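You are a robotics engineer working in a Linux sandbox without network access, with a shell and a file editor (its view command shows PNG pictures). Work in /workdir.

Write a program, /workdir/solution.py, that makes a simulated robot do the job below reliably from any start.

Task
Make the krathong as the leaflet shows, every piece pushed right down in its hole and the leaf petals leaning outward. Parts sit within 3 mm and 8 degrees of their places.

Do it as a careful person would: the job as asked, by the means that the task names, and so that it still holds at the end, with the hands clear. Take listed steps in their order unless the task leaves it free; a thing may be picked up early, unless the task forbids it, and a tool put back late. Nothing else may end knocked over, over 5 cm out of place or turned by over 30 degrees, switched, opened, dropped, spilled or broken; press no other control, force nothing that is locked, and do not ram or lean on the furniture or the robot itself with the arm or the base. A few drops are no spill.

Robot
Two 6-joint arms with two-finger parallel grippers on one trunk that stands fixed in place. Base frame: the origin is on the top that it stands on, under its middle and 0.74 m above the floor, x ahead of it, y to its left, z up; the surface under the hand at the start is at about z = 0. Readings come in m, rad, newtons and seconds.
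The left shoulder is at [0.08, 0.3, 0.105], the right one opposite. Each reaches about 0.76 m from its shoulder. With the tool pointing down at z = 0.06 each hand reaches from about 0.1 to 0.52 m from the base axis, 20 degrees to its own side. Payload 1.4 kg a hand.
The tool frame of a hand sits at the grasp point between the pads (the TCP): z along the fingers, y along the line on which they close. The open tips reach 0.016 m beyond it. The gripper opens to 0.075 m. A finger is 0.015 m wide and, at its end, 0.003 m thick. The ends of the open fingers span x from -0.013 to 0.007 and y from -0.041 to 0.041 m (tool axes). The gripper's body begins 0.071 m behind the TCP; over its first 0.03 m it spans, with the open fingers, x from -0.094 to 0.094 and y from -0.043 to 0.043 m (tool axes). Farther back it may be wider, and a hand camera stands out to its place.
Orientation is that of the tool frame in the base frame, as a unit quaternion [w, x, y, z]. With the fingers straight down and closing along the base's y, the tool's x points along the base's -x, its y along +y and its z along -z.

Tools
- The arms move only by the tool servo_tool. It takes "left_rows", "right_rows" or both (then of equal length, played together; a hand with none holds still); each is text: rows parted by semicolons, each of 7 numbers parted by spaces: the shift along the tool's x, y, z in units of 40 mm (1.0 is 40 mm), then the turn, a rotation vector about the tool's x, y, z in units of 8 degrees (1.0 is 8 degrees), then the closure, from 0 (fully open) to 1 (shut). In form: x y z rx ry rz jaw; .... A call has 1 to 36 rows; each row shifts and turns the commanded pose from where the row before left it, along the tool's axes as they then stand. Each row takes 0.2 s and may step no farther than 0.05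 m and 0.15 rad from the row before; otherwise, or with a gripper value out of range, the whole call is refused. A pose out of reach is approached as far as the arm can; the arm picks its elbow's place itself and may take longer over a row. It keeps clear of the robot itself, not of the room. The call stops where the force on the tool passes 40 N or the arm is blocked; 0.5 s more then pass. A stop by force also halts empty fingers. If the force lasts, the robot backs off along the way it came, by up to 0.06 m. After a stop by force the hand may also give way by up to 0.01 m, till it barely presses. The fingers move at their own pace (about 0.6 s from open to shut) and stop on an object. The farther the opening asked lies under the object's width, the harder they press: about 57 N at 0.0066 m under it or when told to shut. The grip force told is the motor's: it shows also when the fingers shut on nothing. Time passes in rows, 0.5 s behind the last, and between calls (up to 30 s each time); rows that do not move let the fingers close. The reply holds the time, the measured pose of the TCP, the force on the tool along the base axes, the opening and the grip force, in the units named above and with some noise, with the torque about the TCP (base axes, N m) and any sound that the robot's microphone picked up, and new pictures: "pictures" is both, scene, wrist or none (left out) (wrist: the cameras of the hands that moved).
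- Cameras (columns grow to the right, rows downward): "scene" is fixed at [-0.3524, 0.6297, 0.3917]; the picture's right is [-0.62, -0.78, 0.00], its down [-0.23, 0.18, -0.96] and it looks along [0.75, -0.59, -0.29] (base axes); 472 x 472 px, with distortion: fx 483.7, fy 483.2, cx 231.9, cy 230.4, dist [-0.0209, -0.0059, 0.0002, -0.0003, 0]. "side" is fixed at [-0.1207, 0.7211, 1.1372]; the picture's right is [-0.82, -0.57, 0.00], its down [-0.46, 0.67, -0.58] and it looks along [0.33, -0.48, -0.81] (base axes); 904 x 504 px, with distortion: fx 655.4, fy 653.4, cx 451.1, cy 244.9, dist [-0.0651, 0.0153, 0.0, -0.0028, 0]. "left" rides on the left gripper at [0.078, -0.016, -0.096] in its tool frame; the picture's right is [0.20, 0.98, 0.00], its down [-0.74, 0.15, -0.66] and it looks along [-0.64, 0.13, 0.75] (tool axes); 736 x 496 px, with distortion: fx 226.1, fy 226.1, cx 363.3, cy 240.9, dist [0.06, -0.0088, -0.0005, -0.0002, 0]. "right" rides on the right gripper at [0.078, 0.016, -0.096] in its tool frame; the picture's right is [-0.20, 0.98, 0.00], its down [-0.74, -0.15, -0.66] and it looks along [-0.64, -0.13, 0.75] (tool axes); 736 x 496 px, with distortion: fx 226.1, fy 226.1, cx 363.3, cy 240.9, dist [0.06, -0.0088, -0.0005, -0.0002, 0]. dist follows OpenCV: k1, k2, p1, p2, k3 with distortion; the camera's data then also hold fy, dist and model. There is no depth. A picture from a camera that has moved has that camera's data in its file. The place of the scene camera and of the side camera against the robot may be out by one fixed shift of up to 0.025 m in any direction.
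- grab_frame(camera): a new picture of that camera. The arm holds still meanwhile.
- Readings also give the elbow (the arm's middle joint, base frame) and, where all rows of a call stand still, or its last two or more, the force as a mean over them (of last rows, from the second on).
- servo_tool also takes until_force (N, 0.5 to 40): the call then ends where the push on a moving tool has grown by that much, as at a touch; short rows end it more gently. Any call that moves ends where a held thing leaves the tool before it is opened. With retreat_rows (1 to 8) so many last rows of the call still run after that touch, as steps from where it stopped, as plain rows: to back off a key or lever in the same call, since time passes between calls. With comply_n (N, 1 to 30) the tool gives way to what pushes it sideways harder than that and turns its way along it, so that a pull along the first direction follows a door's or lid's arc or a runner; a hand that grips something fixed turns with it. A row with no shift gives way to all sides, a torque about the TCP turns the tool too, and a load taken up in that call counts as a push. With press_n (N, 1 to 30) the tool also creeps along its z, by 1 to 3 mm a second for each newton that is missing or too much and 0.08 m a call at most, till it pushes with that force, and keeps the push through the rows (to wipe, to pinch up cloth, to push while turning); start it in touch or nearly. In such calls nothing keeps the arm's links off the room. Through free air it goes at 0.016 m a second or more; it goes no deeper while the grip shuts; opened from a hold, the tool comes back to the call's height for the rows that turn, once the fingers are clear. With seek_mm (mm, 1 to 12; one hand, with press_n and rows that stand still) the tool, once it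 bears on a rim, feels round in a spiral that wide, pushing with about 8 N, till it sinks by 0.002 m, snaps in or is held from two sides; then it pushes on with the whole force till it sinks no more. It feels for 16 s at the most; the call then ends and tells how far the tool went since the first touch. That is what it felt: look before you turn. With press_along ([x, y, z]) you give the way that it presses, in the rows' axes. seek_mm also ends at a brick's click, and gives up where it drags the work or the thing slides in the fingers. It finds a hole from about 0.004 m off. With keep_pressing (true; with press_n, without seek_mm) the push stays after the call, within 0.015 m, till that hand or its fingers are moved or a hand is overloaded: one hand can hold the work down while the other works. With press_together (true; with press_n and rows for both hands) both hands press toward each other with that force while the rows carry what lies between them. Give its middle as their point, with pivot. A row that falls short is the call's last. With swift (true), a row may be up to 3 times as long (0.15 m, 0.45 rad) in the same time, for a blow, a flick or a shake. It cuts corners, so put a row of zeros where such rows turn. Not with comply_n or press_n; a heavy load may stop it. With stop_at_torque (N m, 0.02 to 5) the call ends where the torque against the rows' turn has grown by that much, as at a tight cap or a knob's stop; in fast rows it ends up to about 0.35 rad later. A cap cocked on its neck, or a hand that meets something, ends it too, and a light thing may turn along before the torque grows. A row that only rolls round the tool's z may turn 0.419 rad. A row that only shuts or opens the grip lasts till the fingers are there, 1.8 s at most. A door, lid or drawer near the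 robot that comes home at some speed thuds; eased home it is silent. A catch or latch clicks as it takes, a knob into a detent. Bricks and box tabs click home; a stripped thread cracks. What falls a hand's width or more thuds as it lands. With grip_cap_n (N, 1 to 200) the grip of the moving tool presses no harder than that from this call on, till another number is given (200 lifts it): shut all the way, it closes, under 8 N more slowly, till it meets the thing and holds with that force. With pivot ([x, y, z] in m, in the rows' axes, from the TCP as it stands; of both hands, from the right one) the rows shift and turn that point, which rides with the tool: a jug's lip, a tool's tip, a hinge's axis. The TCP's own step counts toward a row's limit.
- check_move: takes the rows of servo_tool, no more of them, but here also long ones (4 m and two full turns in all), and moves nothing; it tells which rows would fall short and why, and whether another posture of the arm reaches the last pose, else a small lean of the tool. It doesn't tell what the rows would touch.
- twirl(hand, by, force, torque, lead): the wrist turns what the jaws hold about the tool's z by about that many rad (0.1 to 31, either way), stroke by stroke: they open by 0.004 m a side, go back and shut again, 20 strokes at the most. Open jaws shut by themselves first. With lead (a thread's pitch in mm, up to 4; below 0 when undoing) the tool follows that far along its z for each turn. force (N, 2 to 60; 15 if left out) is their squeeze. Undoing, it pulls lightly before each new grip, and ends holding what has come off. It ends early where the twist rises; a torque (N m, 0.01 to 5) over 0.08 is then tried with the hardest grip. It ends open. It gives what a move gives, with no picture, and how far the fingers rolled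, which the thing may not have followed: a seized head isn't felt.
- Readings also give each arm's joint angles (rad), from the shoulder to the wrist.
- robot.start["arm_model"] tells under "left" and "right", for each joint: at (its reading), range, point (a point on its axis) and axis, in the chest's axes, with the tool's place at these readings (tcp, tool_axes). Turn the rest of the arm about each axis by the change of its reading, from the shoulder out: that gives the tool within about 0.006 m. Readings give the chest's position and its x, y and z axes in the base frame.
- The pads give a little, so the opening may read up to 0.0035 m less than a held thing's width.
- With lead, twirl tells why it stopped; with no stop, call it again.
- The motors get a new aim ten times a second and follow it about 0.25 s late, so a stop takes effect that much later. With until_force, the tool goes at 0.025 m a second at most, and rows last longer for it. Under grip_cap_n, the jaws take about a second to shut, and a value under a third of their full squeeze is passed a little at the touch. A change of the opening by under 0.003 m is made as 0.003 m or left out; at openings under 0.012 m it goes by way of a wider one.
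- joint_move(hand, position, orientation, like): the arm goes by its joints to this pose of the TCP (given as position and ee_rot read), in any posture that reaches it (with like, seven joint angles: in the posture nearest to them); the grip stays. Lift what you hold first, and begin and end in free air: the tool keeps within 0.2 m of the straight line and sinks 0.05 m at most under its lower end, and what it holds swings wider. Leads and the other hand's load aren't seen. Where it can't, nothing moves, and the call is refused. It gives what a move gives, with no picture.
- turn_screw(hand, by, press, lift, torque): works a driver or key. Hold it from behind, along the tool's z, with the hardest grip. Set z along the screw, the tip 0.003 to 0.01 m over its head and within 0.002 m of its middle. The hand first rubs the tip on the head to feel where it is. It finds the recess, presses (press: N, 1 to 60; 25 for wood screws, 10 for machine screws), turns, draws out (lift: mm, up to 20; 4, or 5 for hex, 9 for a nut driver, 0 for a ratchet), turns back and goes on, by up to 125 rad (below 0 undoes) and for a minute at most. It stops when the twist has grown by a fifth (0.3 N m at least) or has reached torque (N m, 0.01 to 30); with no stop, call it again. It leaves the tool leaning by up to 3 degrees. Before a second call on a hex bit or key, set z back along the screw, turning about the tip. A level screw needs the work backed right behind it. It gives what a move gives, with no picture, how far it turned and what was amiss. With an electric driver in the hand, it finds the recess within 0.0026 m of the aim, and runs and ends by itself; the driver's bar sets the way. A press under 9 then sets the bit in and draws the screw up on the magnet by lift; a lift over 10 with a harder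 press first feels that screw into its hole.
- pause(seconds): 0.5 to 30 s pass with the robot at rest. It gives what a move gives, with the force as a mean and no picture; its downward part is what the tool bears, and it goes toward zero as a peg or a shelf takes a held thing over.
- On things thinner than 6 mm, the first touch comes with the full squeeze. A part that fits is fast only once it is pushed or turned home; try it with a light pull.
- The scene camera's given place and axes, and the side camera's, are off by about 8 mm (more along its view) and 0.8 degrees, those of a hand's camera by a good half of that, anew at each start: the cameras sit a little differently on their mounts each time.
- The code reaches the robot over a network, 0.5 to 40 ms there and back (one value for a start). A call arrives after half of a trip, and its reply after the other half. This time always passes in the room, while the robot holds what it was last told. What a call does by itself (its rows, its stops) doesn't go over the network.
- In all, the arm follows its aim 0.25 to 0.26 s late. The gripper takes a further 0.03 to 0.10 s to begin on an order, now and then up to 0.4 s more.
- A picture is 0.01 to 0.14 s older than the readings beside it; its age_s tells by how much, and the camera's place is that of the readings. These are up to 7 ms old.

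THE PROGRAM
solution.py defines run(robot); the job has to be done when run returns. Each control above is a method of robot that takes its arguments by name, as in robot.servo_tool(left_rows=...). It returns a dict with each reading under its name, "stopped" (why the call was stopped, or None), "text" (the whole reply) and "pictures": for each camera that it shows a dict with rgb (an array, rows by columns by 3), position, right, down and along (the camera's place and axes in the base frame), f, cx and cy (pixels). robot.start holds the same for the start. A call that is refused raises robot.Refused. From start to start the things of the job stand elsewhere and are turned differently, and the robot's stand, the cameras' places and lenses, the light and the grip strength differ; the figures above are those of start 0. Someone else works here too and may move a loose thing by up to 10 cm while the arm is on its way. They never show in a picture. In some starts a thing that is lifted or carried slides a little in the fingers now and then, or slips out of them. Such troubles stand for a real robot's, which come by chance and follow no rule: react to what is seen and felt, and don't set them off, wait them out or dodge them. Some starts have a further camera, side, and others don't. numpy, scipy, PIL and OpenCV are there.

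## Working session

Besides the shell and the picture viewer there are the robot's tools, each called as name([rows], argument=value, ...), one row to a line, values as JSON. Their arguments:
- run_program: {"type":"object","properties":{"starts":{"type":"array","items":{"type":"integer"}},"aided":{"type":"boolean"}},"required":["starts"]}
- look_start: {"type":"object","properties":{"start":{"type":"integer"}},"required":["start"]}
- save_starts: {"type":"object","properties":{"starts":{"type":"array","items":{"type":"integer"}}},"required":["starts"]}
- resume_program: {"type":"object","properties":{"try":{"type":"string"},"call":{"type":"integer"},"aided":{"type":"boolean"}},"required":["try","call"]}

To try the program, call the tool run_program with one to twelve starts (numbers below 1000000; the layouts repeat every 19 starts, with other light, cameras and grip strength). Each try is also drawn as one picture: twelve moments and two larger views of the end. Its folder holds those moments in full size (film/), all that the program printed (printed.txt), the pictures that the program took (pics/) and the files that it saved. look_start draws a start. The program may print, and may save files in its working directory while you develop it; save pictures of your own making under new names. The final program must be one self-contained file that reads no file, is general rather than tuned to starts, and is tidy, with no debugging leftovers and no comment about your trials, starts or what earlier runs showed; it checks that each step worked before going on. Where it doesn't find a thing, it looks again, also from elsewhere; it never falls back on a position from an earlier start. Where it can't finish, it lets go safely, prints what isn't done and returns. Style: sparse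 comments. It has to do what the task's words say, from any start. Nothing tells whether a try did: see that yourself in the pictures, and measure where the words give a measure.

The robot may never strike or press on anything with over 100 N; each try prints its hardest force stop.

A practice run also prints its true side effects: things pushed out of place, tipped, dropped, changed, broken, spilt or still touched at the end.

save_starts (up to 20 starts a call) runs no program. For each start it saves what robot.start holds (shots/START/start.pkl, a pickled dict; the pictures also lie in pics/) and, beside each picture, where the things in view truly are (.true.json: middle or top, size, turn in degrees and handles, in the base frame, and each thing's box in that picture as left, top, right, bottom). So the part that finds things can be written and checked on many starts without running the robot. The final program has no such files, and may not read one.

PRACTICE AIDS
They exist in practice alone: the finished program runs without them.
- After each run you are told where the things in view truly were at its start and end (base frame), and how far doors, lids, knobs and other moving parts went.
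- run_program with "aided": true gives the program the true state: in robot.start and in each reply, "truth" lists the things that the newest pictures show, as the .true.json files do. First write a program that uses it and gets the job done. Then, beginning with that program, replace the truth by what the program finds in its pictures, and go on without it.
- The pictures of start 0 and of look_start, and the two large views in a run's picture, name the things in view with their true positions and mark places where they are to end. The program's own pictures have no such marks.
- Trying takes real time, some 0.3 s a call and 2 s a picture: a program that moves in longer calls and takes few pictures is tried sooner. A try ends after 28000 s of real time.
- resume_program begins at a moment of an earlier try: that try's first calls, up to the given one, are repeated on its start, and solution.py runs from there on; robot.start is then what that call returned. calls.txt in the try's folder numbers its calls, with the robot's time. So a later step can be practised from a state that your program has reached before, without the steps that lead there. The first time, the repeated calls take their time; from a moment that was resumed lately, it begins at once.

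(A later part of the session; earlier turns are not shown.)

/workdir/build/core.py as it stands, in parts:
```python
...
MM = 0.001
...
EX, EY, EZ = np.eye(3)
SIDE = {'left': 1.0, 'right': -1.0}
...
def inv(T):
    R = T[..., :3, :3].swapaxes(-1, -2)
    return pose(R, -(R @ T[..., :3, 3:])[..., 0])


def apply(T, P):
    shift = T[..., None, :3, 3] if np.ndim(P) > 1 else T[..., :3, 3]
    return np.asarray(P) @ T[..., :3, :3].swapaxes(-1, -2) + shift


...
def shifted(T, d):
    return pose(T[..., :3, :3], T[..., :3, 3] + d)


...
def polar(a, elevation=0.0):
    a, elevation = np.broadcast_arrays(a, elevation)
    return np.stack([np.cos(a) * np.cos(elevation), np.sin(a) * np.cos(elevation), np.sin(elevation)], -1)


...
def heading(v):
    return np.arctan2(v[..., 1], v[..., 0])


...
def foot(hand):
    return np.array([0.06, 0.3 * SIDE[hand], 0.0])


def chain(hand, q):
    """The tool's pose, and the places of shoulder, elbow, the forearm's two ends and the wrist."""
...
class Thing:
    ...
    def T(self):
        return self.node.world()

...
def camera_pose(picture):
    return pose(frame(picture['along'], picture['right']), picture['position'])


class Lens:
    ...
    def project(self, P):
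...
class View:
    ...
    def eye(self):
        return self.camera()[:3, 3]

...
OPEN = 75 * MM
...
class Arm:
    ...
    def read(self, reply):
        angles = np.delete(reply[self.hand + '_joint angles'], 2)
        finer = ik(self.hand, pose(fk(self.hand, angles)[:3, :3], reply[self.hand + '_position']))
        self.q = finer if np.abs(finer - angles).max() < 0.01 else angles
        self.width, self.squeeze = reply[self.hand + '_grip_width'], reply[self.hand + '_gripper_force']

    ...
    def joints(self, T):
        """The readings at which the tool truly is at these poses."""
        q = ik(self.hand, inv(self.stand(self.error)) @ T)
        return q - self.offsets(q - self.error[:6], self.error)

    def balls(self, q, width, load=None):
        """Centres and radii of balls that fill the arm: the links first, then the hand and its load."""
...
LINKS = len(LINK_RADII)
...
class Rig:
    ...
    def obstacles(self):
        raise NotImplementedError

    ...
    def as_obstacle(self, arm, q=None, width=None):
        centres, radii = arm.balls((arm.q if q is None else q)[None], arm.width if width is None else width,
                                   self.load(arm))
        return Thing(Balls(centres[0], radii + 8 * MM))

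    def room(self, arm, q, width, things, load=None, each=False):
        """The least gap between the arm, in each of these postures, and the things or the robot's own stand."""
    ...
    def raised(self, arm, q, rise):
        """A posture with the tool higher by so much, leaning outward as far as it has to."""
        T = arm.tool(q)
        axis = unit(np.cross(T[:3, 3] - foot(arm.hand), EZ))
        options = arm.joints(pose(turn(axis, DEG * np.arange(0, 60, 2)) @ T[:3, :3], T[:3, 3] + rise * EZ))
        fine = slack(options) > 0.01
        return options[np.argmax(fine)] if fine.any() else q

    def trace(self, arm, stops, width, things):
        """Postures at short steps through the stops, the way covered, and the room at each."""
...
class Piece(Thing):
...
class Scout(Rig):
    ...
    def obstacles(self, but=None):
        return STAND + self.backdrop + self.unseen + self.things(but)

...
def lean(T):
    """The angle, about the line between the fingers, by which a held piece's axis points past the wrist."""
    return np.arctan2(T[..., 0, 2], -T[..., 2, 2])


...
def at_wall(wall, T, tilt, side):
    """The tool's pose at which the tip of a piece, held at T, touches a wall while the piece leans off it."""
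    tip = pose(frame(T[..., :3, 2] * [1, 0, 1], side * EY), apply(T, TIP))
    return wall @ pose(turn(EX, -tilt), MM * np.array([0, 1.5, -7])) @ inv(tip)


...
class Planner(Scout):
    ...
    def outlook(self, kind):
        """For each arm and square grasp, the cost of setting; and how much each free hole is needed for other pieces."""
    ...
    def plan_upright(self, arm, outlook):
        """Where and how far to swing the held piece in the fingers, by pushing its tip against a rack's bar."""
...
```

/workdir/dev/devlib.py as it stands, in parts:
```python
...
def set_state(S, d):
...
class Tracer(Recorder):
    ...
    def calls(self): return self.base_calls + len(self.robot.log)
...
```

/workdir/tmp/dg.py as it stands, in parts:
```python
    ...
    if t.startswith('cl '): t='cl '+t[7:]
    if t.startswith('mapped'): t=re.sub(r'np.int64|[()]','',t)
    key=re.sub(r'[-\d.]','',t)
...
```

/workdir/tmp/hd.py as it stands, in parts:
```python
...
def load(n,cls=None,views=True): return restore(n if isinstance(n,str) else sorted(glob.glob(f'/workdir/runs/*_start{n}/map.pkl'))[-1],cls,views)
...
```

```bash
cd /workdir; for s in 1 2 4 9 12 17; do echo "### $s"; grep -v 'held thing' runs/035_start$s/printed.txt | grep 'call' | cut -c1-190 | sed 's/  */ /g' | awk '{k=$4 $5 $6 $7 $8 $9 $10 $11 $12 $13; gsub(/[0-9]/,"",k); c[k]++; if (c[k]<=3) print}' | head -14; done; grep closed runs/035_start12/log.txt | grep petal | cut -c1-100
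```

```text
### 1
 call 514 left stopped in row 9 (left hand): the arm was blocked (forearm on something outside); the comm [-0.66 0.41 1.18 1.54 1.18 0.59] [-0. -1. 0.]
### 2
 call 178 left row 21 (row 21: the arm would meet the other arm; short by 0.011 m and 0.0 rad) [1.2 0.42 1.11 0.92 2.34 1. ] [-1. 1. -0.]
 call 646 right row 12 (row 12: the arm would meet the other arm; short by 0.007 m and 0.017 rad) [ 0.93 -0.33 1.44 1.35 2.22 1.16] [0. 0. 1.]
 call 681 right row 2 (row 2: the arm would meet the other arm; short by 0.01 m and 0.017 rad) [ 1.32 0.76 1.22 0.56 1.23 -0.54] [-0. -2. 0.]
 call 710 right row 4 (row 4: the arm would meet the robot's body; short by 0.014 m and 0.035 rad) [ 0.56 -0.28 2.5 1.07 1.3 0.73] [-1. -0. -1.]
Traceback (most recent call last):
### 4
 call 603 left stopped in row 22 (left hand): the arm was blocked (forearm on something outside); the com [-0.5 0.81 0.94 1.48 0.58 1.41] [-0. 0. 1.]
### 9
Traceback (most recent call last):
### 12
 call 452 left stopped in row 19 (left hand): the arm was blocked; the commanded pose is now the measured [-0.58 0.58 0.94 1.49 1.28 1.16] [-1. -0. -1.]
 call 1091 right row 2 (row 2: joint 4 at its end (1 is at the shoulder); short by 0.005 m and 0.017 rad) [-0.6 -0.43 1.92 1.53 1.62 -0.38] [ 1. -1. 1.]
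 call 1958 right row 17 (row 17: the arm can't take that pose from this posture; short by 0.008 m and 0.035 [-0.22 -0.81 1.43 1.21 1.54 -0.2 ] [ 0. -1. -4.]
 call 2734 right row 12 (row 12: the arm can't take that pose from this posture; short by 0.034 m and 0.052 [ 0.45 -1.08 1.88 0.96 1.95 0.08] [-0. 0. 1.]
### 17
 call 389 right row 10 (row 10: the arm can't take that pose from this posture; short by 0.018 m and 0.07 [ 0.78 -0.55 0.98 1.11 2.4 -0.04] [-0. -0. 2.]
1319   closed petal True s40.9/6.2 p40.3/3.8 s40.3/4.2
1376   closed petal True s40.9/4.4 p40.5/3.9 s40.5/3.4
1414   closed petal True s40.3/4.4 p40.1/4.2 s40.1/4.0
1490   closed petal True s43.7/0.9 p40.5/4.2 s40.5/3.8
1779   closed petal True s42.1/8.7 p40.1/4.3 s40.1/4.1
1837   closed petal True s40.7/3.1 p40.7/3.7 s40.7/3.9
1879   closed petal True s43.4/1.9 p40.1/4.5 s40.1/4.0
1923   closed petal True s42.8/2.2 p42.8/1.8 s42.8/1.5
2005   closed petal True s41.0/3.6 p40.9/3.4 s40.9/3.1
2083   closed petal True s42.8/3.8 p42.5/2.2 s42.5/2.6
2133   closed petal True s43.0/4.0 p42.7/2.8 s42.7/2.3
```

```bash
cd /workdir; cat > tmp/w1.py <<'E'
from hd import *
ims=[]
for n,q in ((1,[-0.66,0.41,1.18,1.54,1.18,0.59]),(4,[-0.5,0.81,0.94,1.48,0.58,1.41]),(12,[-0.58,0.58,0.94,1.49,1.28,1.16])):
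    S=load(n,views=False);a=S.left;c,r=a.balls(np.array([q]),OPEN)
    print(n,'rack',S.racks[0].T[:2,3].round(3),np.degrees(heading(S.racks[0].T[:,0])).round(1),'post y',S.backdrop[0].shape.points[:,1].min().round(3));print(np.c_[c[0,6:18],r[6:18]].round(3).tolist())
    print(c[0,18:,1].max())
    st=pickle.load(open('/workdir/shots/%d/start.pkl'%n,'rb'))
    for k in ('side','scene'):
        if k in st['pictures']:
            p=st['pictures'][k];im=np.ascontiguousarray(p['rgb'][...,::-1]);L=Lens(p)
            for P,rr in zip(c[0,:18],r):
                loc=apply(inv(camera_pose(p)),P);u=L.project(loc);cv2.circle(im,(int(u[0]),int(u[1])),int(L.f[0]*rr/loc[2]),(255,255,0),1)
            ims.append(cv2.resize(im,(int(im.shape[1]*480/im.shape[0]),480)))
W=sum(i.shape[1] for i in ims);print([i.shape for i in ims])
rows=[];cur=[]
for i in ims:
    if sum(j.shape[1] for j in cur)+i.shape[1]>1900: rows.append(cur);cur=[]
    cur.append(i)
rows.append(cur)
cv2.imwrite('/workdir/tmp/m.png',np.vstack([np.hstack(r+[np.zeros((480,1900-sum(j.shape[1] for j in r),3),np.uint8)]) for r in rows]))
E
cd tmp; python3 w1.py
```

```text
1 rack [0.35 0.3 ] 0.3 post y 0.569
[[0.159, 0.376, 0.345, 0.055], [0.183, 0.395, 0.374, 0.055], [0.207, 0.414, 0.404, 0.045], [0.237, 0.436, 0.403, 0.045], [0.266, 0.459, 0.402, 0.045], [0.295, 0.481, 0.401, 0.045], [0.325, 0.504, 0.4, 0.045], [0.354, 0.526, 0.399, 0.052], [0.353, 0.525, 0.362, 0.052], [0.353, 0.524, 0.325, 0.052], [0.176, 0.389, 0.373, 0.055], [0.396, 0.558, 0.324, 0.048]]
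0.5469689895511394
4 rack [0.3  0.25] 0.3 post y 0.517
[[0.246, 0.402, 0.287, 0.055], [0.276, 0.419, 0.312, 0.055], [0.307, 0.436, 0.336, 0.045], [0.339, 0.453, 0.329, 0.045], [0.37, 0.471, 0.322, 0.045], [0.402, 0.488, 0.316, 0.045], [0.434, 0.506, 0.309, 0.045], [0.466, 0.523, 0.302, 0.052], [0.463, 0.521, 0.266, 0.052], [0.459, 0.519, 0.229, 0.052], [0.27, 0.415, 0.309, 0.055], [0.507, 0.546, 0.223, 0.048]]
0.5282008065133857
12 rack [0.36 0.3 ] 0.5 post y 0.572
[[0.198, 0.397, 0.325, 0.055], [0.221, 0.412, 0.357, 0.055], [0.245, 0.428, 0.388, 0.045], [0.276, 0.449, 0.39, 0.045], [0.306, 0.469, 0.392, 0.045], [0.337, 0.49, 0.394, 0.045], [0.368, 0.51, 0.396, 0.045], [0.399, 0.531, 0.398, 0.052], [0.403, 0.534, 0.362, 0.052], [0.408, 0.537, 0.325, 0.052], [0.216, 0.409, 0.353, 0.055], [0.453, 0.567, 0.333, 0.048]]
0.5698594847296876
[(480, 860, 3), (480, 480, 3), (480, 860, 3), (480, 480, 3), (480, 860, 3), (480, 480, 3)]
```

View /workdir/tmp/m.png

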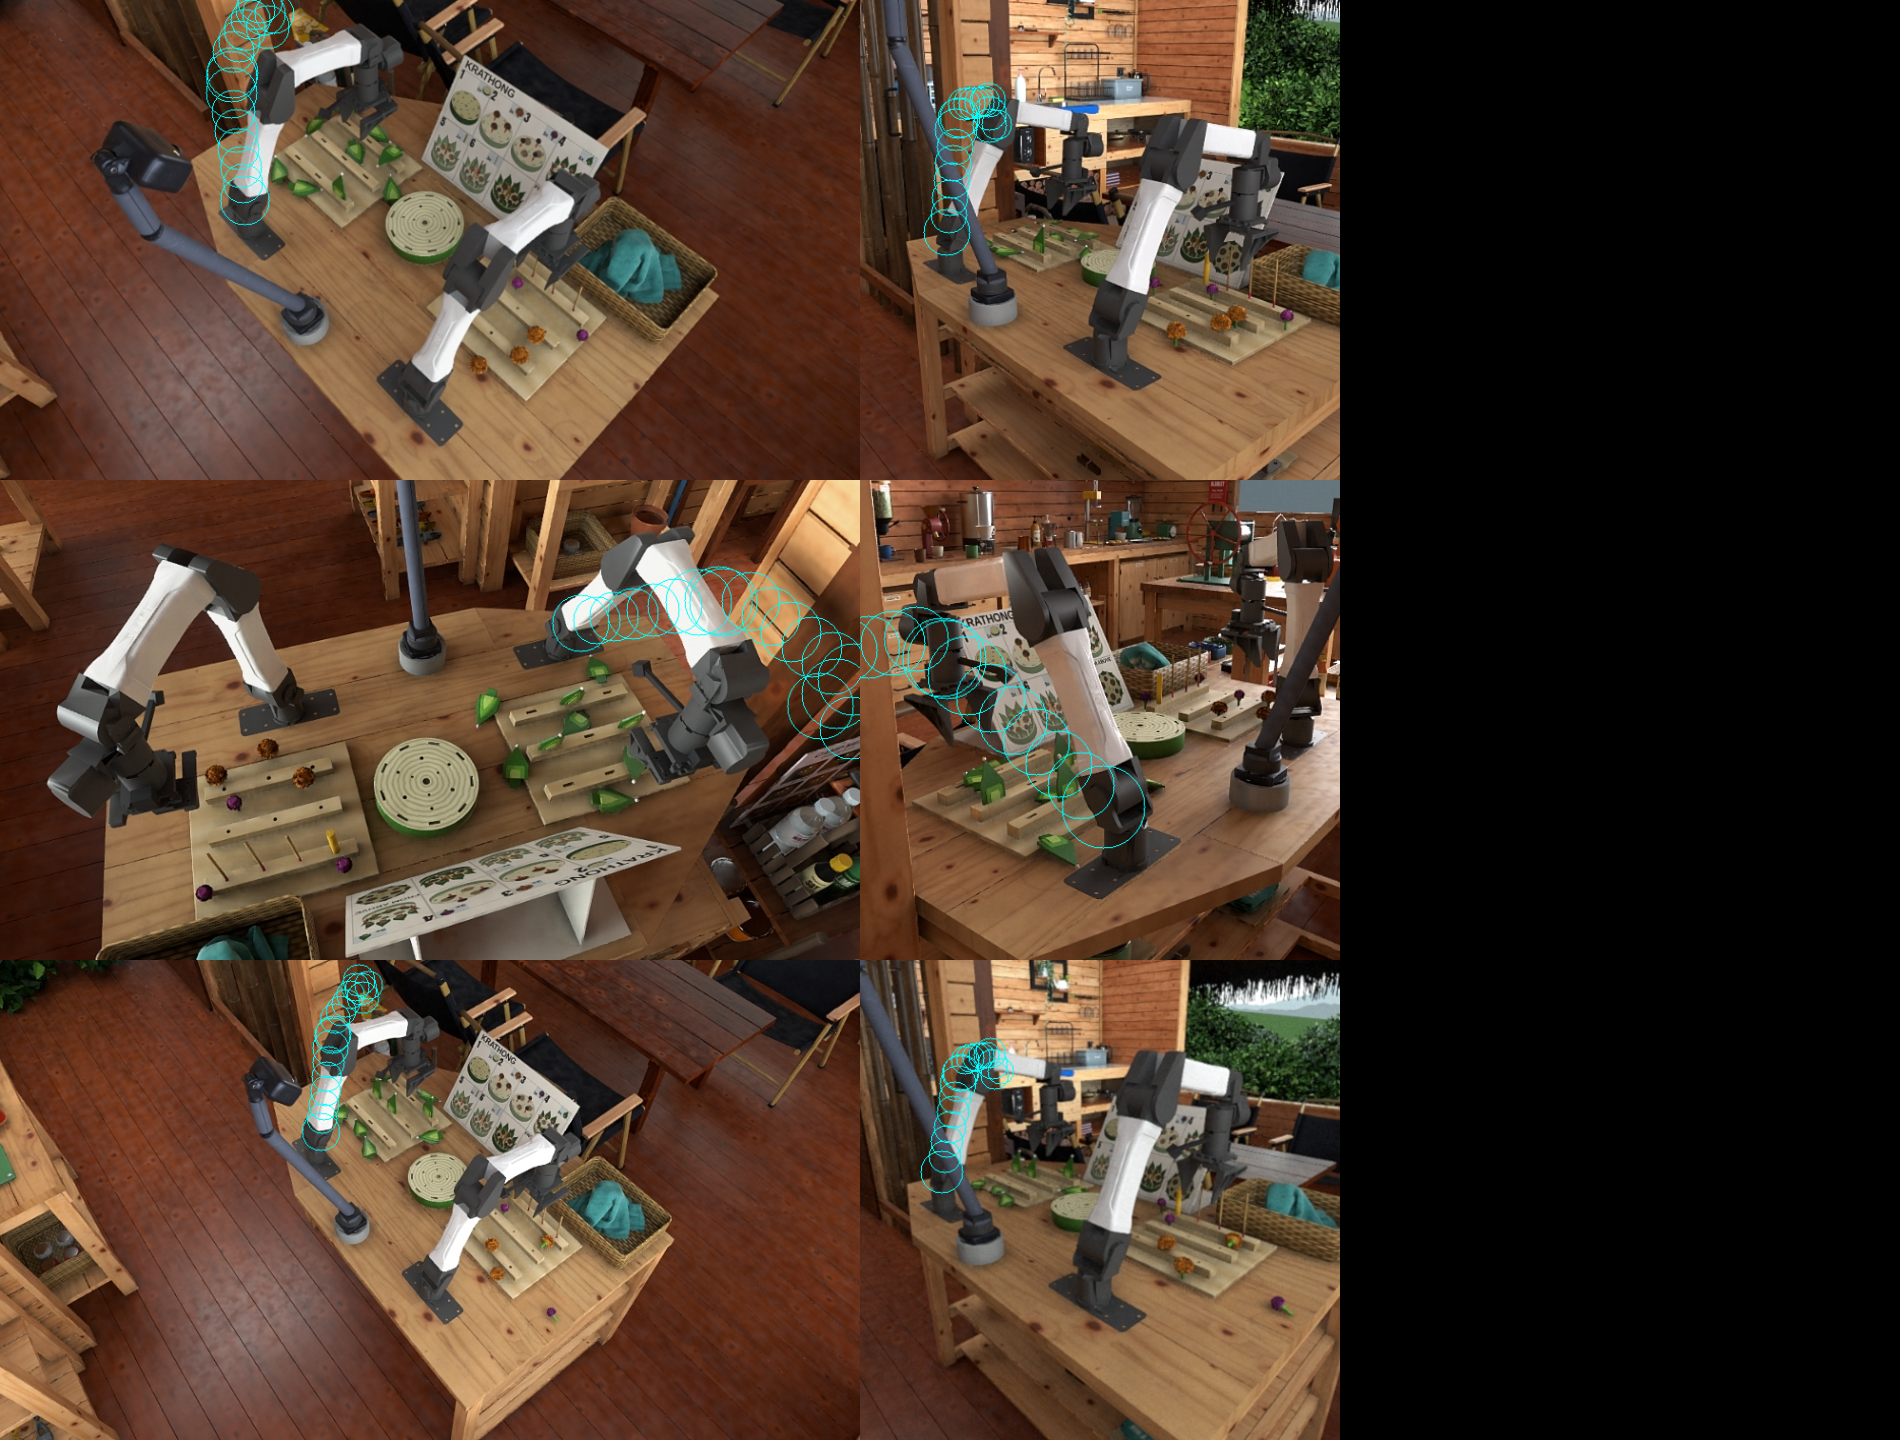

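```bash
cd /workdir; cat > tmp/w2.py <<'E'
from hd import *
for n in (1,2,4,12,17):
    S=load(n,views=False);calls=pickle.load(open('/workdir/runs/035_start%d/calls.pkl'%n,'rb'))
    for a in S.arms: a.error=a.error*0
    free=[]
    for i,(name,k,r) in enumerate(calls):
        if name!='servo_tool': continue
        why=r.get('stopped') or next((v for a,v in r.items() if 'out of reach' in a),None)
        for a in S.arms: a.read(r);a.drift=np.eye(4)
        (A,ra),(B,rb)=[a.balls(a.q[None],a.width) for a in S.arms];D=cdist(A[0],B[0])-ra[:,None]-rb
        g=[D[:LINKS,:LINKS].min(),min(D[:LINKS,LINKS:].min(),D[LINKS:,:LINKS].min()),D[LINKS:,LINKS:].min()]
        h='left' if 'left_rows' in k else 'right';a=getattr(S,h);tool,pts=chain(h,a.q);w=pts[4]-foot(h);rad=w@polar(-SIDE[h]*a.q[0])
        own=S.room(a,a.q[None],a.width,[])[0]
        if why and 'held thing' not in why:
            M=D.copy();M[LINKS:,LINKS:]=9;j=np.unravel_index(M.argmin(),M.shape)
            print(n,i+1,h,why[7:52],'gaps',np.round(np.multiply(g,1e3)),j,len(ra),'wrist r %.3f own %.3f'%(rad,own),a.q.round(2))
        elif not why: free.append(g+[rad,own])
    print('  free min',np.round(np.sort(free,0)[:3].T*1e3).tolist())
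E
cd tmp; python3 w2.py | sed 's/np.int64//g' | awk '{k=$1 $4 $5 $6 $7 $8 $9 $10 $11 $12 $13; c[k]++; if (c[k]<=2) print}' | cut -c1-200
```

```text
1 514 left  in row 9 (left hand): the arm was blocked (f gaps [492. 548. 597.] ((0), (0)) 196 wrist r 0.373 own 0.035 [-0.66  0.41  1.18  1.54  1.18  0.59]
  free min [[22.0, 22.0, 33.0], [23.0, 23.0, 31.0], [21.0, 21.0, 22.0], [29.0, 49.0, 75.0], [2.0, 2.0, 3.0]]
2 178 left (row 21: the arm would meet the other arm; sh gaps [27. 14. 49.] ((148), (11)) 196 wrist r 0.418 own 0.035 [1.21 0.42 1.1  0.93 2.34 1.01]
2 646 right (row 12: the arm would meet the other arm; sh gaps [122.   3.  41.] ((13), (18)) 196 wrist r 0.172 own 0.035 [ 0.93 -0.33  1.44  1.35  2.22  1.16]
2 681 right row 2: the arm would meet the other arm; shor gaps [72. -9. 92.] ((0), (80)) 196 wrist r 0.491 own 0.017 [ 1.32  0.76  1.23  0.56  1.23 -0.54]
2 710 right row 4: the arm would meet the robot's body; s gaps [70. 55. 40.] ((195), (15)) 196 wrist r 0.167 own 0.019 [ 0.56 -0.28  2.5   1.07  1.3   0.73]
2 724 right row 2: the arm would meet the other arm; shor gaps [ 71. -11. 111.] ((0), (80)) 196 wrist r 0.483 own 0.012 [ 1.31  0.72  1.39  0.33  1.17 -0.46]
2 762 right row 3: the arm would meet the other arm; shor gaps [74. -4. 56.] ((195), (17)) 196 wrist r 0.500 own 0.035 [ 1.31  0.85  0.83  1.03  1.49 -0.42]
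2 764 right row 1: the arm would meet the other arm; shor gaps [74. -4. 56.] ((195), (17)) 196 wrist r 0.500 own 0.035 [ 1.31  0.85  0.83  1.03  1.49 -0.42]
2 766 right row 1: the arm would meet the other arm; shor gaps [75. -3. 56.] ((195), (17)) 196 wrist r 0.501 own 0.035 [ 1.31  0.86  0.83  1.03  1.49 -0.42]
  free min [[-2.0, -2.0, 13.0], [-8.0, -6.0, -4.0], [8.0, 8.0, 11.0], [79.0, 90.0, 125.0], [2.0, 2.0, 3.0]]
4 603 left  in row 22 (left hand): the arm was blocked ( gaps [490. 546. 644.] ((0), (0)) 196 wrist r 0.456 own 0.035 [-0.5   0.81  0.94  1.48  0.58  1.41]
  free min [[25.0, 26.0, 26.0], [26.0, 26.0, 33.0], [22.0, 22.0, 22.0], [78.0, 88.0, 102.0], [3.0, 4.0, 5.0]]
12 452 left  in row 19 (left hand): the arm was blocked;  gaps [491. 550. 636.] ((0), (0)) 196 wrist r 0.415 own 0.035 [-0.58  0.58  0.94  1.49  1.29  1.16]
12 1091 right row 2: joint 4 at its end (1 is at the should gaps [440. 481. 588.] ((6), (6)) 196 wrist r 0.159 own 0.027 [-0.6  -0.43  1.92  1.53  1.62 -0.38]
12 1958 right (row 17: the arm can't take that pose from th gaps [274. 216. 254.] ((17), (21)) 196 wrist r -0.004 own 0.035 [-0.22 -0.8   1.43  1.21  1.54 -0.2 ]
12 2734 right (row 12: the arm can't take that pose from th gaps [311. 211. 198.] ((17), (20)) 196 wrist r -0.007 own 0.035 [ 0.45 -1.08  1.88  0.96  1.95  0.08]
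  free min [[-5.0, -5.0, -5.0], [11.0, 11.0, 11.0], [5.0, 5.0, 14.0], [32.0, 35.0, 43.0], [-3.0, -1.0, -0.0]]
17 389 right (row 10: the arm can't take that pose from th gaps [368. 306. 381.] ((148), (0)) 196 wrist r 0.004 own 0.035 [ 0.78 -0.55  0.98  1.11  2.4  -0.03]
  free min [[21.0, 22.0, 23.0], [14.0, 14.0, 20.0], [-2.0, -2.0, -2.0], [110.0, 110.0, 110.0], [3.0, 3.0, 3.0]]
```

```bash
cd /workdir; cat tmp/t30.py; cat tmp/truth.py; ls runs/*/map.pkl | tr '\n' ' '; ls tmp/*.pkl 2>/dev/null | tr '\n' ' '; cat tmp/fake.py | head -60
```

```text
"""Plans whole jobs with ideal moves."""
from hd import *
import warnings;warnings.simplefilter('ignore')
def tilt(p): return np.degrees(np.arccos(p.T[2,2].clip(-1,1)))
def why(S,b):
    ob=S.obstacles(b.piece);q=b.arm.joints(b.piece.T@b.G)[None]
    each=[(S.room(b.arm,q,b.width,o,each=True)-.3*MARGINS).min() for o in [[]]+[[o] for o in ob]]
    w=int(np.argmin(each));G=squared(b.piece.kind,b.G)
    return '%.1f %s sl%.2f sk%d'%(each[w]*1e3,'self/table' if w==0 else getattr(ob[w-1],'kind',None) or (['pole','pole','plate','plate','post','basket','leaflet','base','rackL','rackR'])[w-1],slack(q)[0],np.degrees(np.arccos(abs(G[0,1]))))
def ideal(b):
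    T=inv(squared(b.piece.kind,b.G))
    return aligned(b.piece.kind,T)
if __name__=='__main__':
 for n in map(int,sys.argv[1:]):
  S=load(n,Planner,False);t0=time.time();line=''
  for kind in COUNTS:
    for it in range(14):
      P=[p for p in S.loose if p.kind==kind]
      if not P or not S.free_holes(kind): break
      O=S.outlook(kind);b=S.choose(P,O)
      if not b:
        for p in P:
          b=min((S.plan_pick(p,a,O,12) for a in S.arms),key=lambda b:b.risk);line+='\n     NONE %s %s t%d %.1f %s\n'%(kind,p.centre[:2].round(2),tilt(p),b.risk,why(S,b));S.loose.remove(p)
        break
      a=b.arm;a.held=Piece(kind,ideal(b));S.loose.remove(b.piece)
      line+=' %s%s'%(kind[0],a.hand[0].upper())+('(t%d r%.1f %s)'%(tilt(b.piece),b.risk,why(S,b)) if b.risk>3.5 else '')
      O=S.outlook(kind);s=S.plan_setting(a,O,a.held.node.T[None])[0]
      if s.cost>O.demand.min()+2.5:
        u=S.plan_upright(a,O)
        if u and u.cost+UPRIGHTING<s.cost:
          l=lean(a.held.node.T);a.held.node.T=swung(kind,a.held.node.T,u.swing);line+='^(%d>%d t%d %.1f)'%(l/DEG,lean(a.held.node.T)/DEG,u.tilt/DEG,u.cost)
          s=S.plan_setting(a,O,a.held.node.T[None])[0]
      if np.isfinite(s.cost):
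        k=s.hole;S.seated[k]=Piece(kind,S.hole(k));c=s.cost-O.demand[O.holes.index(k)];line+='%d'%k+('[%.1f]'%c if c>3 else '')
      else:
        T=S.plan_rest(a,O)
        if T is None: line+=' NOREST';a.held=None;continue
        W=T@a.held.node.T;R=min((turn(EZ,heading((W[:3,:3]@R0.T)[:,0]))@R0 for R0 in RESTS[kind]),key=lambda R:norm(rotvec(R.T@W[:3,:3])))
        S.loose.append(Piece(kind,pose(R,W[:3,3]*[1,1,0]-(piece_shape(kind).points@R[2]).min()*EZ)));line+='~'+('!' if b.onward<DETOUR else '')
      a.held=None
  print(n,'%.0fs'%(time.time()-t0),line,flush=True)
import json,glob,numpy as np
def start_truth(n):
    out=[]
    for f in sorted(glob.glob(f'/workdir/shots/{n%19}/pics/*.true.json')):
        d=json.load(open(f));d=d if isinstance(d,list) else d['things']
        for t in d:
            if not any(t['name']==o['name'] and np.allclose(t['centre'],o['centre'],atol=.002) for o in out): out.append(t)
    return out
runs/000_start0/map.pkl runs/000_start1/map.pkl runs/000_start10/map.pkl runs/000_start13/map.pkl runs/000_start14/map.pkl runs/000_start15/map.pkl runs/000_start2/map.pkl runs/000_start3/map.pkl runs/000_start5/map.pkl runs/000_start7/map.pkl runs/020_start16/map.pkl runs/020_start4/map.pkl runs/021_start11/map.pkl runs/021_start12/map.pkl runs/021_start17/map.pkl runs/021_start18/map.pkl runs/021_start6/map.pkl runs/021_start8/map.pkl runs/021_start9/map.pkl runs/026_start0/map.pkl runs/026_start1/map.pkl runs/026_start2/map.pkl runs/026_start5/map.pkl runs/035_start1/map.pkl runs/035_start12/map.pkl runs/035_start17/map.pkl runs/035_start2/map.pkl runs/035_start4/map.pkl tmp/full0.pkl tmp/full1.pkl tmp/full10.pkl tmp/full13.pkl tmp/full14.pkl tmp/full15.pkl tmp/full16.pkl tmp/full2.pkl tmp/full3.pkl tmp/full5.pkl tmp/full7.pkl tmp/pieces0.pkl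 tmp/pieces1.pkl tmp/pieces10.pkl tmp/pieces13.pkl tmp/pieces14.pkl tmp/pieces15.pkl tmp/pieces16.pkl tmp/pieces2.pkl tmp/pieces3.pkl tmp/pieces5.pkl tmp/pieces7.pkl tmp/racks.pkl tmp/reg3.pkl tmp/self.pkl """A kinematic stand-in for the robot: follows rows exactly, gives blank pictures."""
import pickle,numpy as np
class Fake:
    class Refused(Exception): pass
    def __init__(s,C,n):
        s.C=C;s.start=pickle.load(open(f'/workdir/shots/{n}/start.pkl','rb'));s.T={};s.w={};s.calls=0;s.rows=0
        for h in ('left','right'): s.T[h]=C.fk(h,np.delete(s.start[h+'_joint angles'],2));s.w[h]=.075
    def reply(s):
        r={'stopped':None}
        for h in s.T:
            r[h+'_position']=s.T[h][:3,3];r[h+'_joint angles']=np.insert(s.C.ik(h,s.T[h]),2,0);r[h+'_grip_width']=s.w[h];r[h+'_gripper_force']=0
        return r
    def servo_tool(s,**k):
        s.calls+=1
        for h in s.T:
            for row in k.get(h+'_rows','').split(';'):
                if not row: continue
                v=np.array(row.split(),float);x=v[:6]*np.repeat([.04,np.radians(8)],3);s.rows+=1
                assert np.linalg.norm(x[:3])<.05 and np.linalg.norm(x[3:])<.15,x
                s.T[h]=s.T[h]@s.C.twist(x);s.w[h]=.075*(1-v[6])
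        return s.reply()
    def grab_frame(s,camera): return {'pictures':{camera:s.start['pictures'][camera]}}
```

```bash
cd /workdir; cat > tmp/w3.py <<'E'
from hd import *
def st(run,n,cls=Job):
    d=pickle.load(open('/workdir/runs/%s/states/%04d.pkl'%(run,n),'rb'))
    class R: start=d['start']
    S=cls(R());set_state(S,d)
    for a in S.arms:
        a.width=d['asked'][a.hand];h=d['held'][a.hand]
        if h: a.held=Piece(*h);a.width=.041
    return S
if __name__=='__main__':
    S=st('035_start17',966);a=S.left;print(a.q,S.right.q,S.room(a,a.q[None],a.width,S.obstacles(),S.load(a)))
    O=S.outlook('petal');p=S.plan_upright(a,O);side=np.sign(lean(a.held.node.T))
    g=a.joints(shifted(at_wall(p.wall,a.held.node.T,p.tilt,side),8*MM*p.wall[:3,1]+25*MM*EZ));print(g)
    th=S.obstacles()+[S.as_obstacle(S.right)]
    for r in (.03,.06,.1,.15):
        path,way,room=S.trace(a,[a.aim,S.raised(a,a.aim,r),S.raised(a,g,r),g],a.width,th);print((room*1e3).round().astype(int)[::2])
    S=st('035_start2',769);a=S.right;print(a.q,S.left.q,S.room(a,a.q[None],a.width,S.obstacles()),S.room(a,a.q[None],a.width,[S.as_obstacle(S.left)]))
E
cd tmp; python3 w3.py
```

```text
[ 0.36 -0.04  2.1   1.08  1.45  1.21] [-0.01 -0.34  1.6   1.3   1.58 -0.  ] [0.01]
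[-0.14 -0.06  2.33  0.89  0.9   1.37]
[11 12 13 14 13 13 11 10  8  6  4  2  1 -1 -2 -3 -1  2  4  7  9 12 14 13 11 10  9  9  9  8  7  5  4  4  0  0  2  3  4]
[11 12 13 13 13 11 10  6  4  5  3  2  1  1  1  2  3  5  7 10 12 15 17 20 22 22 22 22 22 22 21 22 23 23 23 25 26 29 30 24 18 11  6  1 -2  1  3  4]
[11 12 12 12 11  9  7  3  2  6 12 18 24 32 35 35 35 35 35 35 35 35 35 35 35 35 35 35 35 35 35 35 35 35 35 35 35 35 35 35 35 35 35 35 35 35 35 35 35 35 33 26 20 13  7  2
 -2  0  3  4]
[11 12 12 11  8  5  2  1  0  4 10 16 23 30 35 35 35 35 35 35 35 35 35 35 35 35 35 35 35 35 35 35 35 35 35 35 35 35 35 35 35 35 35 35 35 35 35 35 35 35 35 35 35 35 35 35
 32 25 18 11  6  1 -2  2  4  4]
[ 1.31  0.86  0.82  1.03  1.49 -0.42] [-0.01 -0.37  1.64  1.27  1.56 -0.  ] [0.04] [0.01]
```

```bash
cd /workdir; python3 tmp/dg.py 035_start4 | cut -c1-600 | tail -22; cat runs/035_start9/printed.txt | tail -5; ls runs/035_start9/pics | wc -l;  ls runs/035_start9/pics | head -40 | tr '\n' ' '
```

```text
 |84 mapped {mar: 0, ama: 0, pet: 1, can: 0, inc: 0}
 |84 pick mar [ 0.19 -0.45 0.03] t0 R l-17 r0.2 c0.5 |94 cl s33.0/8.9 p30.7/2.9 s30.7/3.6 |97 set mar in 1 R
 |150 pick mar [ 0.26 -0.08 0.05] t2 R l-13 r0.2 c0.5 |162 cl s34.2/1.2 p29.8/4.8 s29.8/4.9 |170 set mar in 1 R |192 ++ 1 mar
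 |193 pick mar [ 0.24 -0.29 0.03] t0 R l-14 r0.3 c0.6 |200 !! the mar is not where it was < pick refit |208 !!!! BUG /devlib.py", line 120, in look_closer |208 !! bug < 
 |209 pick mar [ 0.16 -0.35 0.02] t0 R l-13 r0.4 c0.7 |219 cl s33.8/12.9 p30.7/3.8 s30.7/3.6 |222 set mar in 2 R |263 ++ 2 mar
 |264 look again |264 !! no clear way for the left arm < clear_doubts look_again travel
 |264 look again |264 !! no clear way for the left arm < clear_doubts look_again travel..............
 |264 pick ama [ 0.26 -0.42 0.03] t0 R l-11 r0.1 c0.4 |274 cl s21.7/9.9 p20.6/3.9 s20.6/3.6 |277 set ama in 5 R |329 ++ 5 ama
 |330 pick ama [ 0.41 -0.48 0.03] t0 R l18 r0.4 c1.1 |343 cl s23.6/0.5 p23.6/1.1 s23.6/0.9 |346 set ama in 4 R |372 ++ 4 ama
 |373 pick ama [ 0.42 -0.26 0.03] t0 R l-48 r0.8 c1.7 |375 !! the ama is not where it was < pick refit |388 !!!! BUG /devlib.py", line 120, in look_closer |388 !! bug <  |409 !!!! BUG /devlib.py", line 120, in look_closer |409 !! bug < 
 |410 look again |452 !!!! BUG look again); super().look_again(*a); self.say( missing, {k: self.missing(k) for k in C.COUNTS}) |452 !! bug < 
 |452 look again |497 !!!! BUG look again); super().look_again(*a); self.say( missing, {k: self.missing(k) for k in C.COUNTS}) |497 !! bug < 
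 |497 look again |551 !!!! BUG look again); super().look_again(*a); self.say( missing, {k: self.missing(k) for k in C.COUNTS}) |551 !! bug < 
 |551 look again |590 !!!! BUG look again); super().look_again(*a); self.say( missing, {k: self.missing(k) for k in C.COUNTS}) |590 !! bug < 
 |590 look again |633 !!!! BUG look again); super().look_again(*a); self.say( missing, {k: self.missing(k) for k in C.COUNTS}) |633 !! bug < 
 |633 look again |676 !!!! BUG look again); super().look_again(*a); self.say( missing, {k: self.missing(k) for k in C.COUNTS}) |676 !! bug < 
 |676 pick pet [0.38 0.3 0.03] t77 L l-62 r0.5 c3.7 |689 cl s42.8/1.8 p39.4/4.7 s39.4/4.4 |692 upright pet L l-62 swing -22 t20 c1.1 at [0.22 0.12] |694 !! the base or a rack has been moved < upright check_hold fix |695 upright pet L l-62 swing -22 t20 c1.1 at [0.22 0.12] |697 !! the base or a rack has been moved < upright check_hold fix.................................................. |774 end
    ~~~~~~~~~~~~~~~^^^^^
  File "/workdir/build/v30213004/core.py", line 1427, in study_base
    raise Setback('the base was not found')
core.Setback: the base was not found
seated 0 free [0, 1, 2, 3, 4, 5, 6, 7, 8, 9, 10, 11, 12, 13, 14, 15, 16, 17, 18]
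36
000_left.json 000_left.png 000_right.json 000_right.png 000_scene.json 000_scene.png 000_side.json 000_side.png 009_left.json 009_left.png 014_left.json 014_left.png 019_left.json 019_left.png 021_left.json 021_left.png 025_left.json 025_left.png 028_left.json 028_left.png 031_left.json 031_left.png 033_left.json 033_left.png 036_left.json 036_left.png 039_left.json 039_left.png 041_left.json 041_left.png 046_right.json 046_right.png 048_right.json 048_right.png 051_right.json 051_right.png 
```

```bash
cd /workdir; cat > tmp/w4.py <<'E'
import cv2,glob,numpy as np
f=sorted(glob.glob('/workdir/runs/035_start9/pics/*.png'));f=[x for x in f if '000_' not in x]
ims=[cv2.resize(cv2.rotate(cv2.imread(x),cv2.ROTATE_180),(368,248),interpolation=cv2.INTER_AREA) for x in f]
for i,x in zip(ims,f): cv2.putText(i,x[-14:-4],(3,14),0,.5,(0,255,255))
while len(ims)%4: ims.append(ims[0]*0)
cv2.imwrite('/workdir/tmp/m.png',np.vstack([np.hstack(ims[k:k+4]) for k in range(0,len(ims),4)]))
E
python3 tmp/w4.py; cat runs/035_start9/printed.txt | head -20; cut -c1-60 runs/035_start9/calls.txt | tail -14
```

```text
Traceback (most recent call last):
  File "solution.py", line 8, in run
    S.look_around(); S.checkpoint('mapped %s' % {k: S.missing(k) for k in COUNTS}); dump(S); S.set_all()
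    ~~~~~~~~~~~~~^^
  File "/workdir/build/v30213004/core.py", line 1529, in look_around
    self.study_base(arm)
    ~~~~~~~~~~~~~~~^^^^^
  File "/workdir/build/v30213004/core.py", line 1427, in study_base
    raise Setback('the base was not found')
core.Setback: the base was not found
seated 0 free [0, 1, 2, 3, 4, 5, 6, 7, 8, 9, 10, 11, 12, 13, 14, 15, 16, 17, 18]
25 82.6 s servo_tool
26 82.6 s grab_frame
27 88.8 s servo_tool
28 88.9 s grab_frame
29 93.1 s servo_tool
30 93.1 s grab_frame
31 96.3 s servo_tool
32 103.3 s servo_tool
33 103.3 s grab_frame
34 106.6 s servo_tool
35 106.7 s grab_frame
36 110.0 s servo_tool
37 110.1 s grab_frame
38 119.7 s servo_tool
```

View /workdir/tmp/m.png

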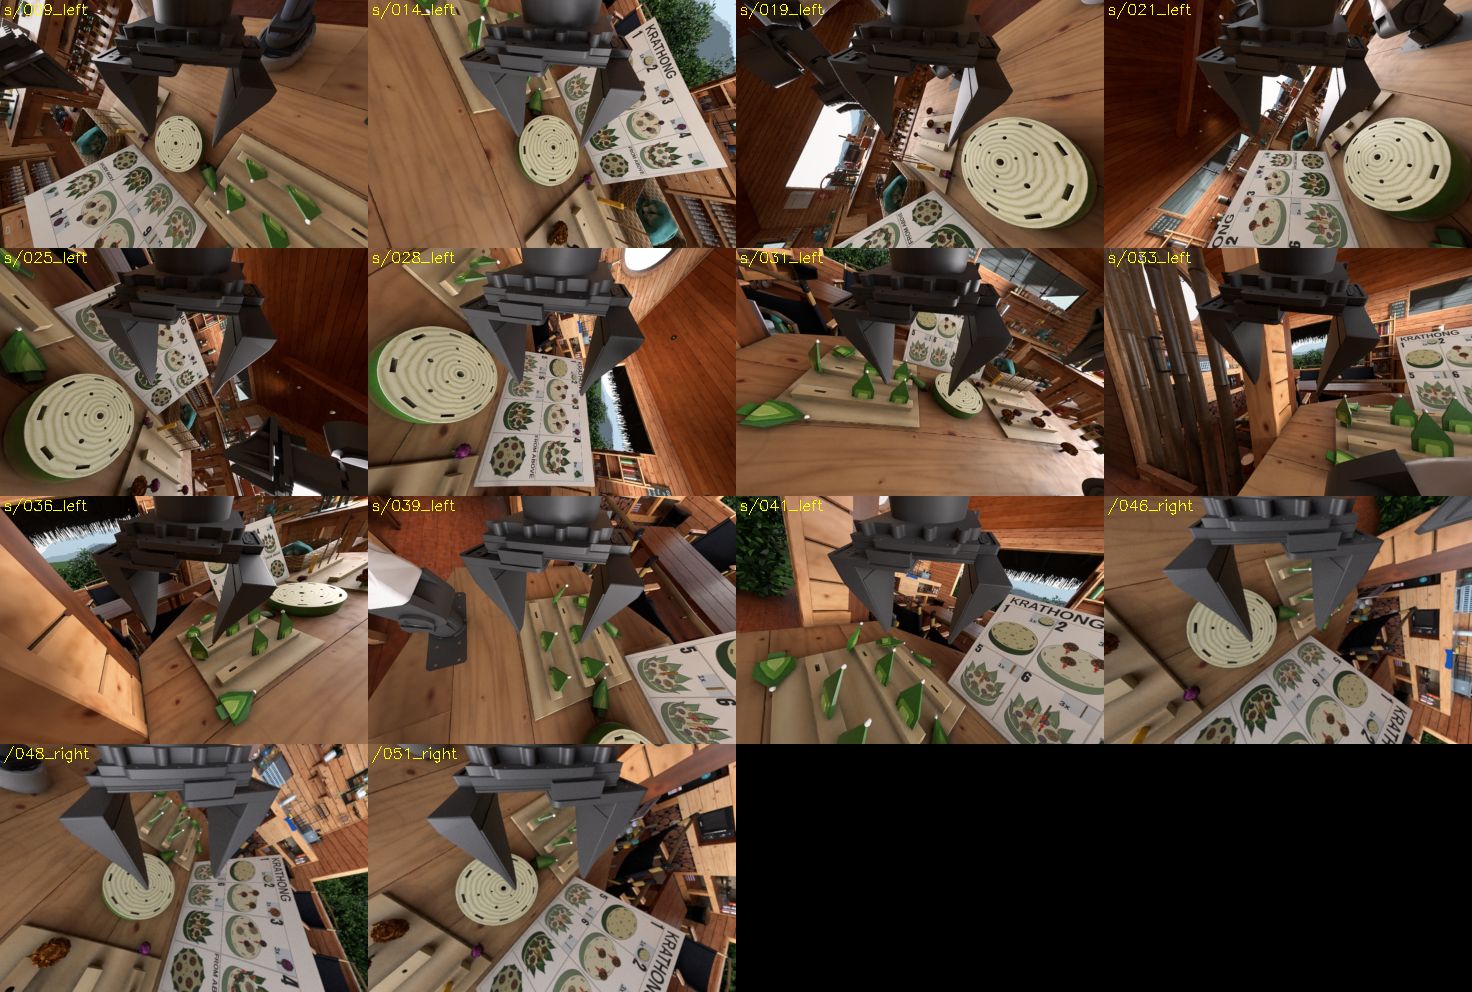

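```bash
cd /workdir; cat > tmp/fz.py <<'E'
"""fz.py cols RUN:a-b ..."""
import sys,glob,cv2,numpy as np,os
cols=int(sys.argv[1]);ims=[]
for s in sys.argv[2:]:
    run,rg=s.split(':');d=sorted(glob.glob('/workdir/runs/%s*'%run),key=len)[0];a,b=(list(map(int,rg.split('-')))*2)[:2]
    ims+=[cv2.imread(f) for f in sorted(glob.glob(d+'/fits/*.jpg')) if a<=int(os.path.basename(f)[:4])<=b]
while len(ims)%cols: ims.append(ims[0]*0)
cv2.imwrite('/workdir/tmp/m.png',np.vstack([np.hstack(ims[k:k+cols]) for k in range(0,len(ims),cols)]));print(len(ims))
E
python3 tmp/fz.py 7 035_start4:193-200 035_start4:373-375 035_start12:562-564 035_start12:1005-1012 035_start4:140-150 035_start17:520-580; awk '$1>=511 && $1<=640' runs/035_start17/log.txt | grep -v '^ ' | cut -c1-140 | head -24
```

```text
35
511 == set petal in 6 by left (1271 s)
514   fix pet q0.67 moved [0.0 0.1 -0.0|-0.1 0.0 -0.0] dr 0.8 hole 29.5|0.7 tip [ 0.3 -0.  13.1] s0.21 w38.4 f5.5 l-34
522   fix pet q0.68 moved [0.0 0.1 -0.1|-1.0 0.1 1.3] dr 0.4 1.2 hole 29.1|2.2 tip [ 0.1 -0.3 12.7] s0.14 w38.4 f4.8 l-35
528   fix pet q0.67 moved [-0.1 -0.5 0.1|-0.1 0.8 3.1] dr 1.3 0.1 hole 21.9|3.6 tip [ 1.3 -0.5  5.4] s0.11 w38.4 f5.9 l-35
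539   fix pet q0.59 moved [-0.3 -0.2 0.0|-0.5 1.2 3.4] dr 1.1 0.1 hole 20.3|4.0 tip [-2.5 -0.6  3.8] s0.12 w38.4 f6.0 l-36
545   fix pet q0.58 moved [-0.0 0.0 -0.0|0.1 -0.0 -0.4] dr 1.2 0.2 hole 22.2|0.5 tip [ 2.  -0.   5.7] s0.11 w38.4 f6.2 l-36
548   fix pet q0.63 moved [-0.1 -0.7 0.2|-1.4 0.3 0.3] dr 0.2 0.3 hole 15.5|1.4 tip [ 0.6 -0.6 -0.9] s0.12 w38.4 f5.5 l-37
556   fix pet q0.58 moved [-0.2 -0.5 0.0|-1.2 0.6 1.9] dr 0.7 0.4 hole 22.4|4.0 tip [-0.2 -1.3  6. ] s0.12 w38.4 f5.2 l-38
560   fix pet q0.57 moved [0.0 0.0 0.0|0.2 -0.1 -0.4] dr 0.7 0.3 hole 22.1|0.5 tip [-0.1  0.6  5.7] s0.11 w38.4 f5.5 l-38
563   fix pet q0.61 moved [0.0 0.1 0.0|-1.0 0.0 -0.6] dr 0.3 0.5 hole 15.7|1.1 tip [ 1.2  0.5 -0.8] s0.13 w38.4 f5.4 l-39
566   fix pet q0.58 moved [0.1 0.0 0.0|-0.4 -0.1 -0.3] dr 1.0 0.4 hole 24.7|1.8 tip [1.8 0.9 8.2] s0.14 w38.4 f5.5 l-39
574   fix pet q0.66 moved [-0.6 -1.3 0.2|-1.5 2.6 6.9] dr 0.5 1.1 hole 25.3|7.8 tip [ 0.5 -0.9  8.9] s0.14 w38.4 f5.2 l-41
585   fix pet q0.68 moved [1.3 1.6 -0.3|2.0 -5.2 -14.8] dr 0.8 0.6 hole 22.9|15.7 tip [3.1 2.  6.5] s0.20 w38.4 f5.6 l-39
591   fix pet q0.70 moved [-0.3 -0.9 0.2|-1.2 2.1 6.3] dr 0.4 0.2 hole 22.4|7.1 tip [ 0.  -1.6  5.9] s0.12 w38.4 f5.2 l-40
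596   fix pet q0.69 moved [-0.5 -0.7 0.2|-0.5 2.3 7.2] dr 0.5 0.3 hole 21.5|8.0 tip [-1.7 -1.   5. ] s0.14 w38.4 f4.7 l-41
600   fix pet q0.60 moved [-1.0 -3.3 1.3|-4.5 3.6 7.0] dr 1.2 0.4 hole 16.7|9.3 tip [ 2.1 -1.9  0.1] s0.16 w38.4 f5.5 l-46
605   fix pet q0.69 moved [-0.2 -0.1 0.0|-1.0 0.3 -1.1] dr 1.2 0.9 hole 22.4|9.7 tip [ 0.5 -2.9  6.1] s0.15 w38.4 f5.2 l-47
616   fix pet q0.61 moved [-0.1 -0.1 0.0|-0.5 0.0 -0.4] dr 0.9 0.3 hole 24.0|0.8 tip [0.1 0.6 7.6] s0.14 w38.4 f5.2 l-48
624   fix pet q0.56 moved [-1.1 -2.4 0.9|-3.0 2.8 3.9] dr 0.3 0.5 hole 18.2|5.4 tip [1.1 0.4 1.7] s0.17 w38.4 f5.4 l-52
629   fix pet q0.54 moved [-0.1 -0.1 -0.1|-0.6 -0.2 -1.9] dr 0.7 0.6 hole 25.1|4.6 tip [0.9 0.  8.6] s0.17 w38.4 f5.9 l-52
632   fix pet q0.35 moved [-0.2 -0.1 -0.1|-0.2 0.4 -0.4] dr 0.9 1.4 hole 26.0|4.7 tip [ 0.2 -0.3  9.6] s0.14 w38.4 f5.0 l-52
637   fix pet q0.63 moved [2.5 2.9 -0.2|2.8 -7.5 -17.8] dr 0.7 1.1 hole 26.5|16.6 tip [5.2 4.  9.5] s0.13 w38.4 f5.2 l-48
637 !! SETBACK the petal has turned in the fingers < work_on carry_on set_in lowest
638 == set petal in 14 by left (1521 s)
```

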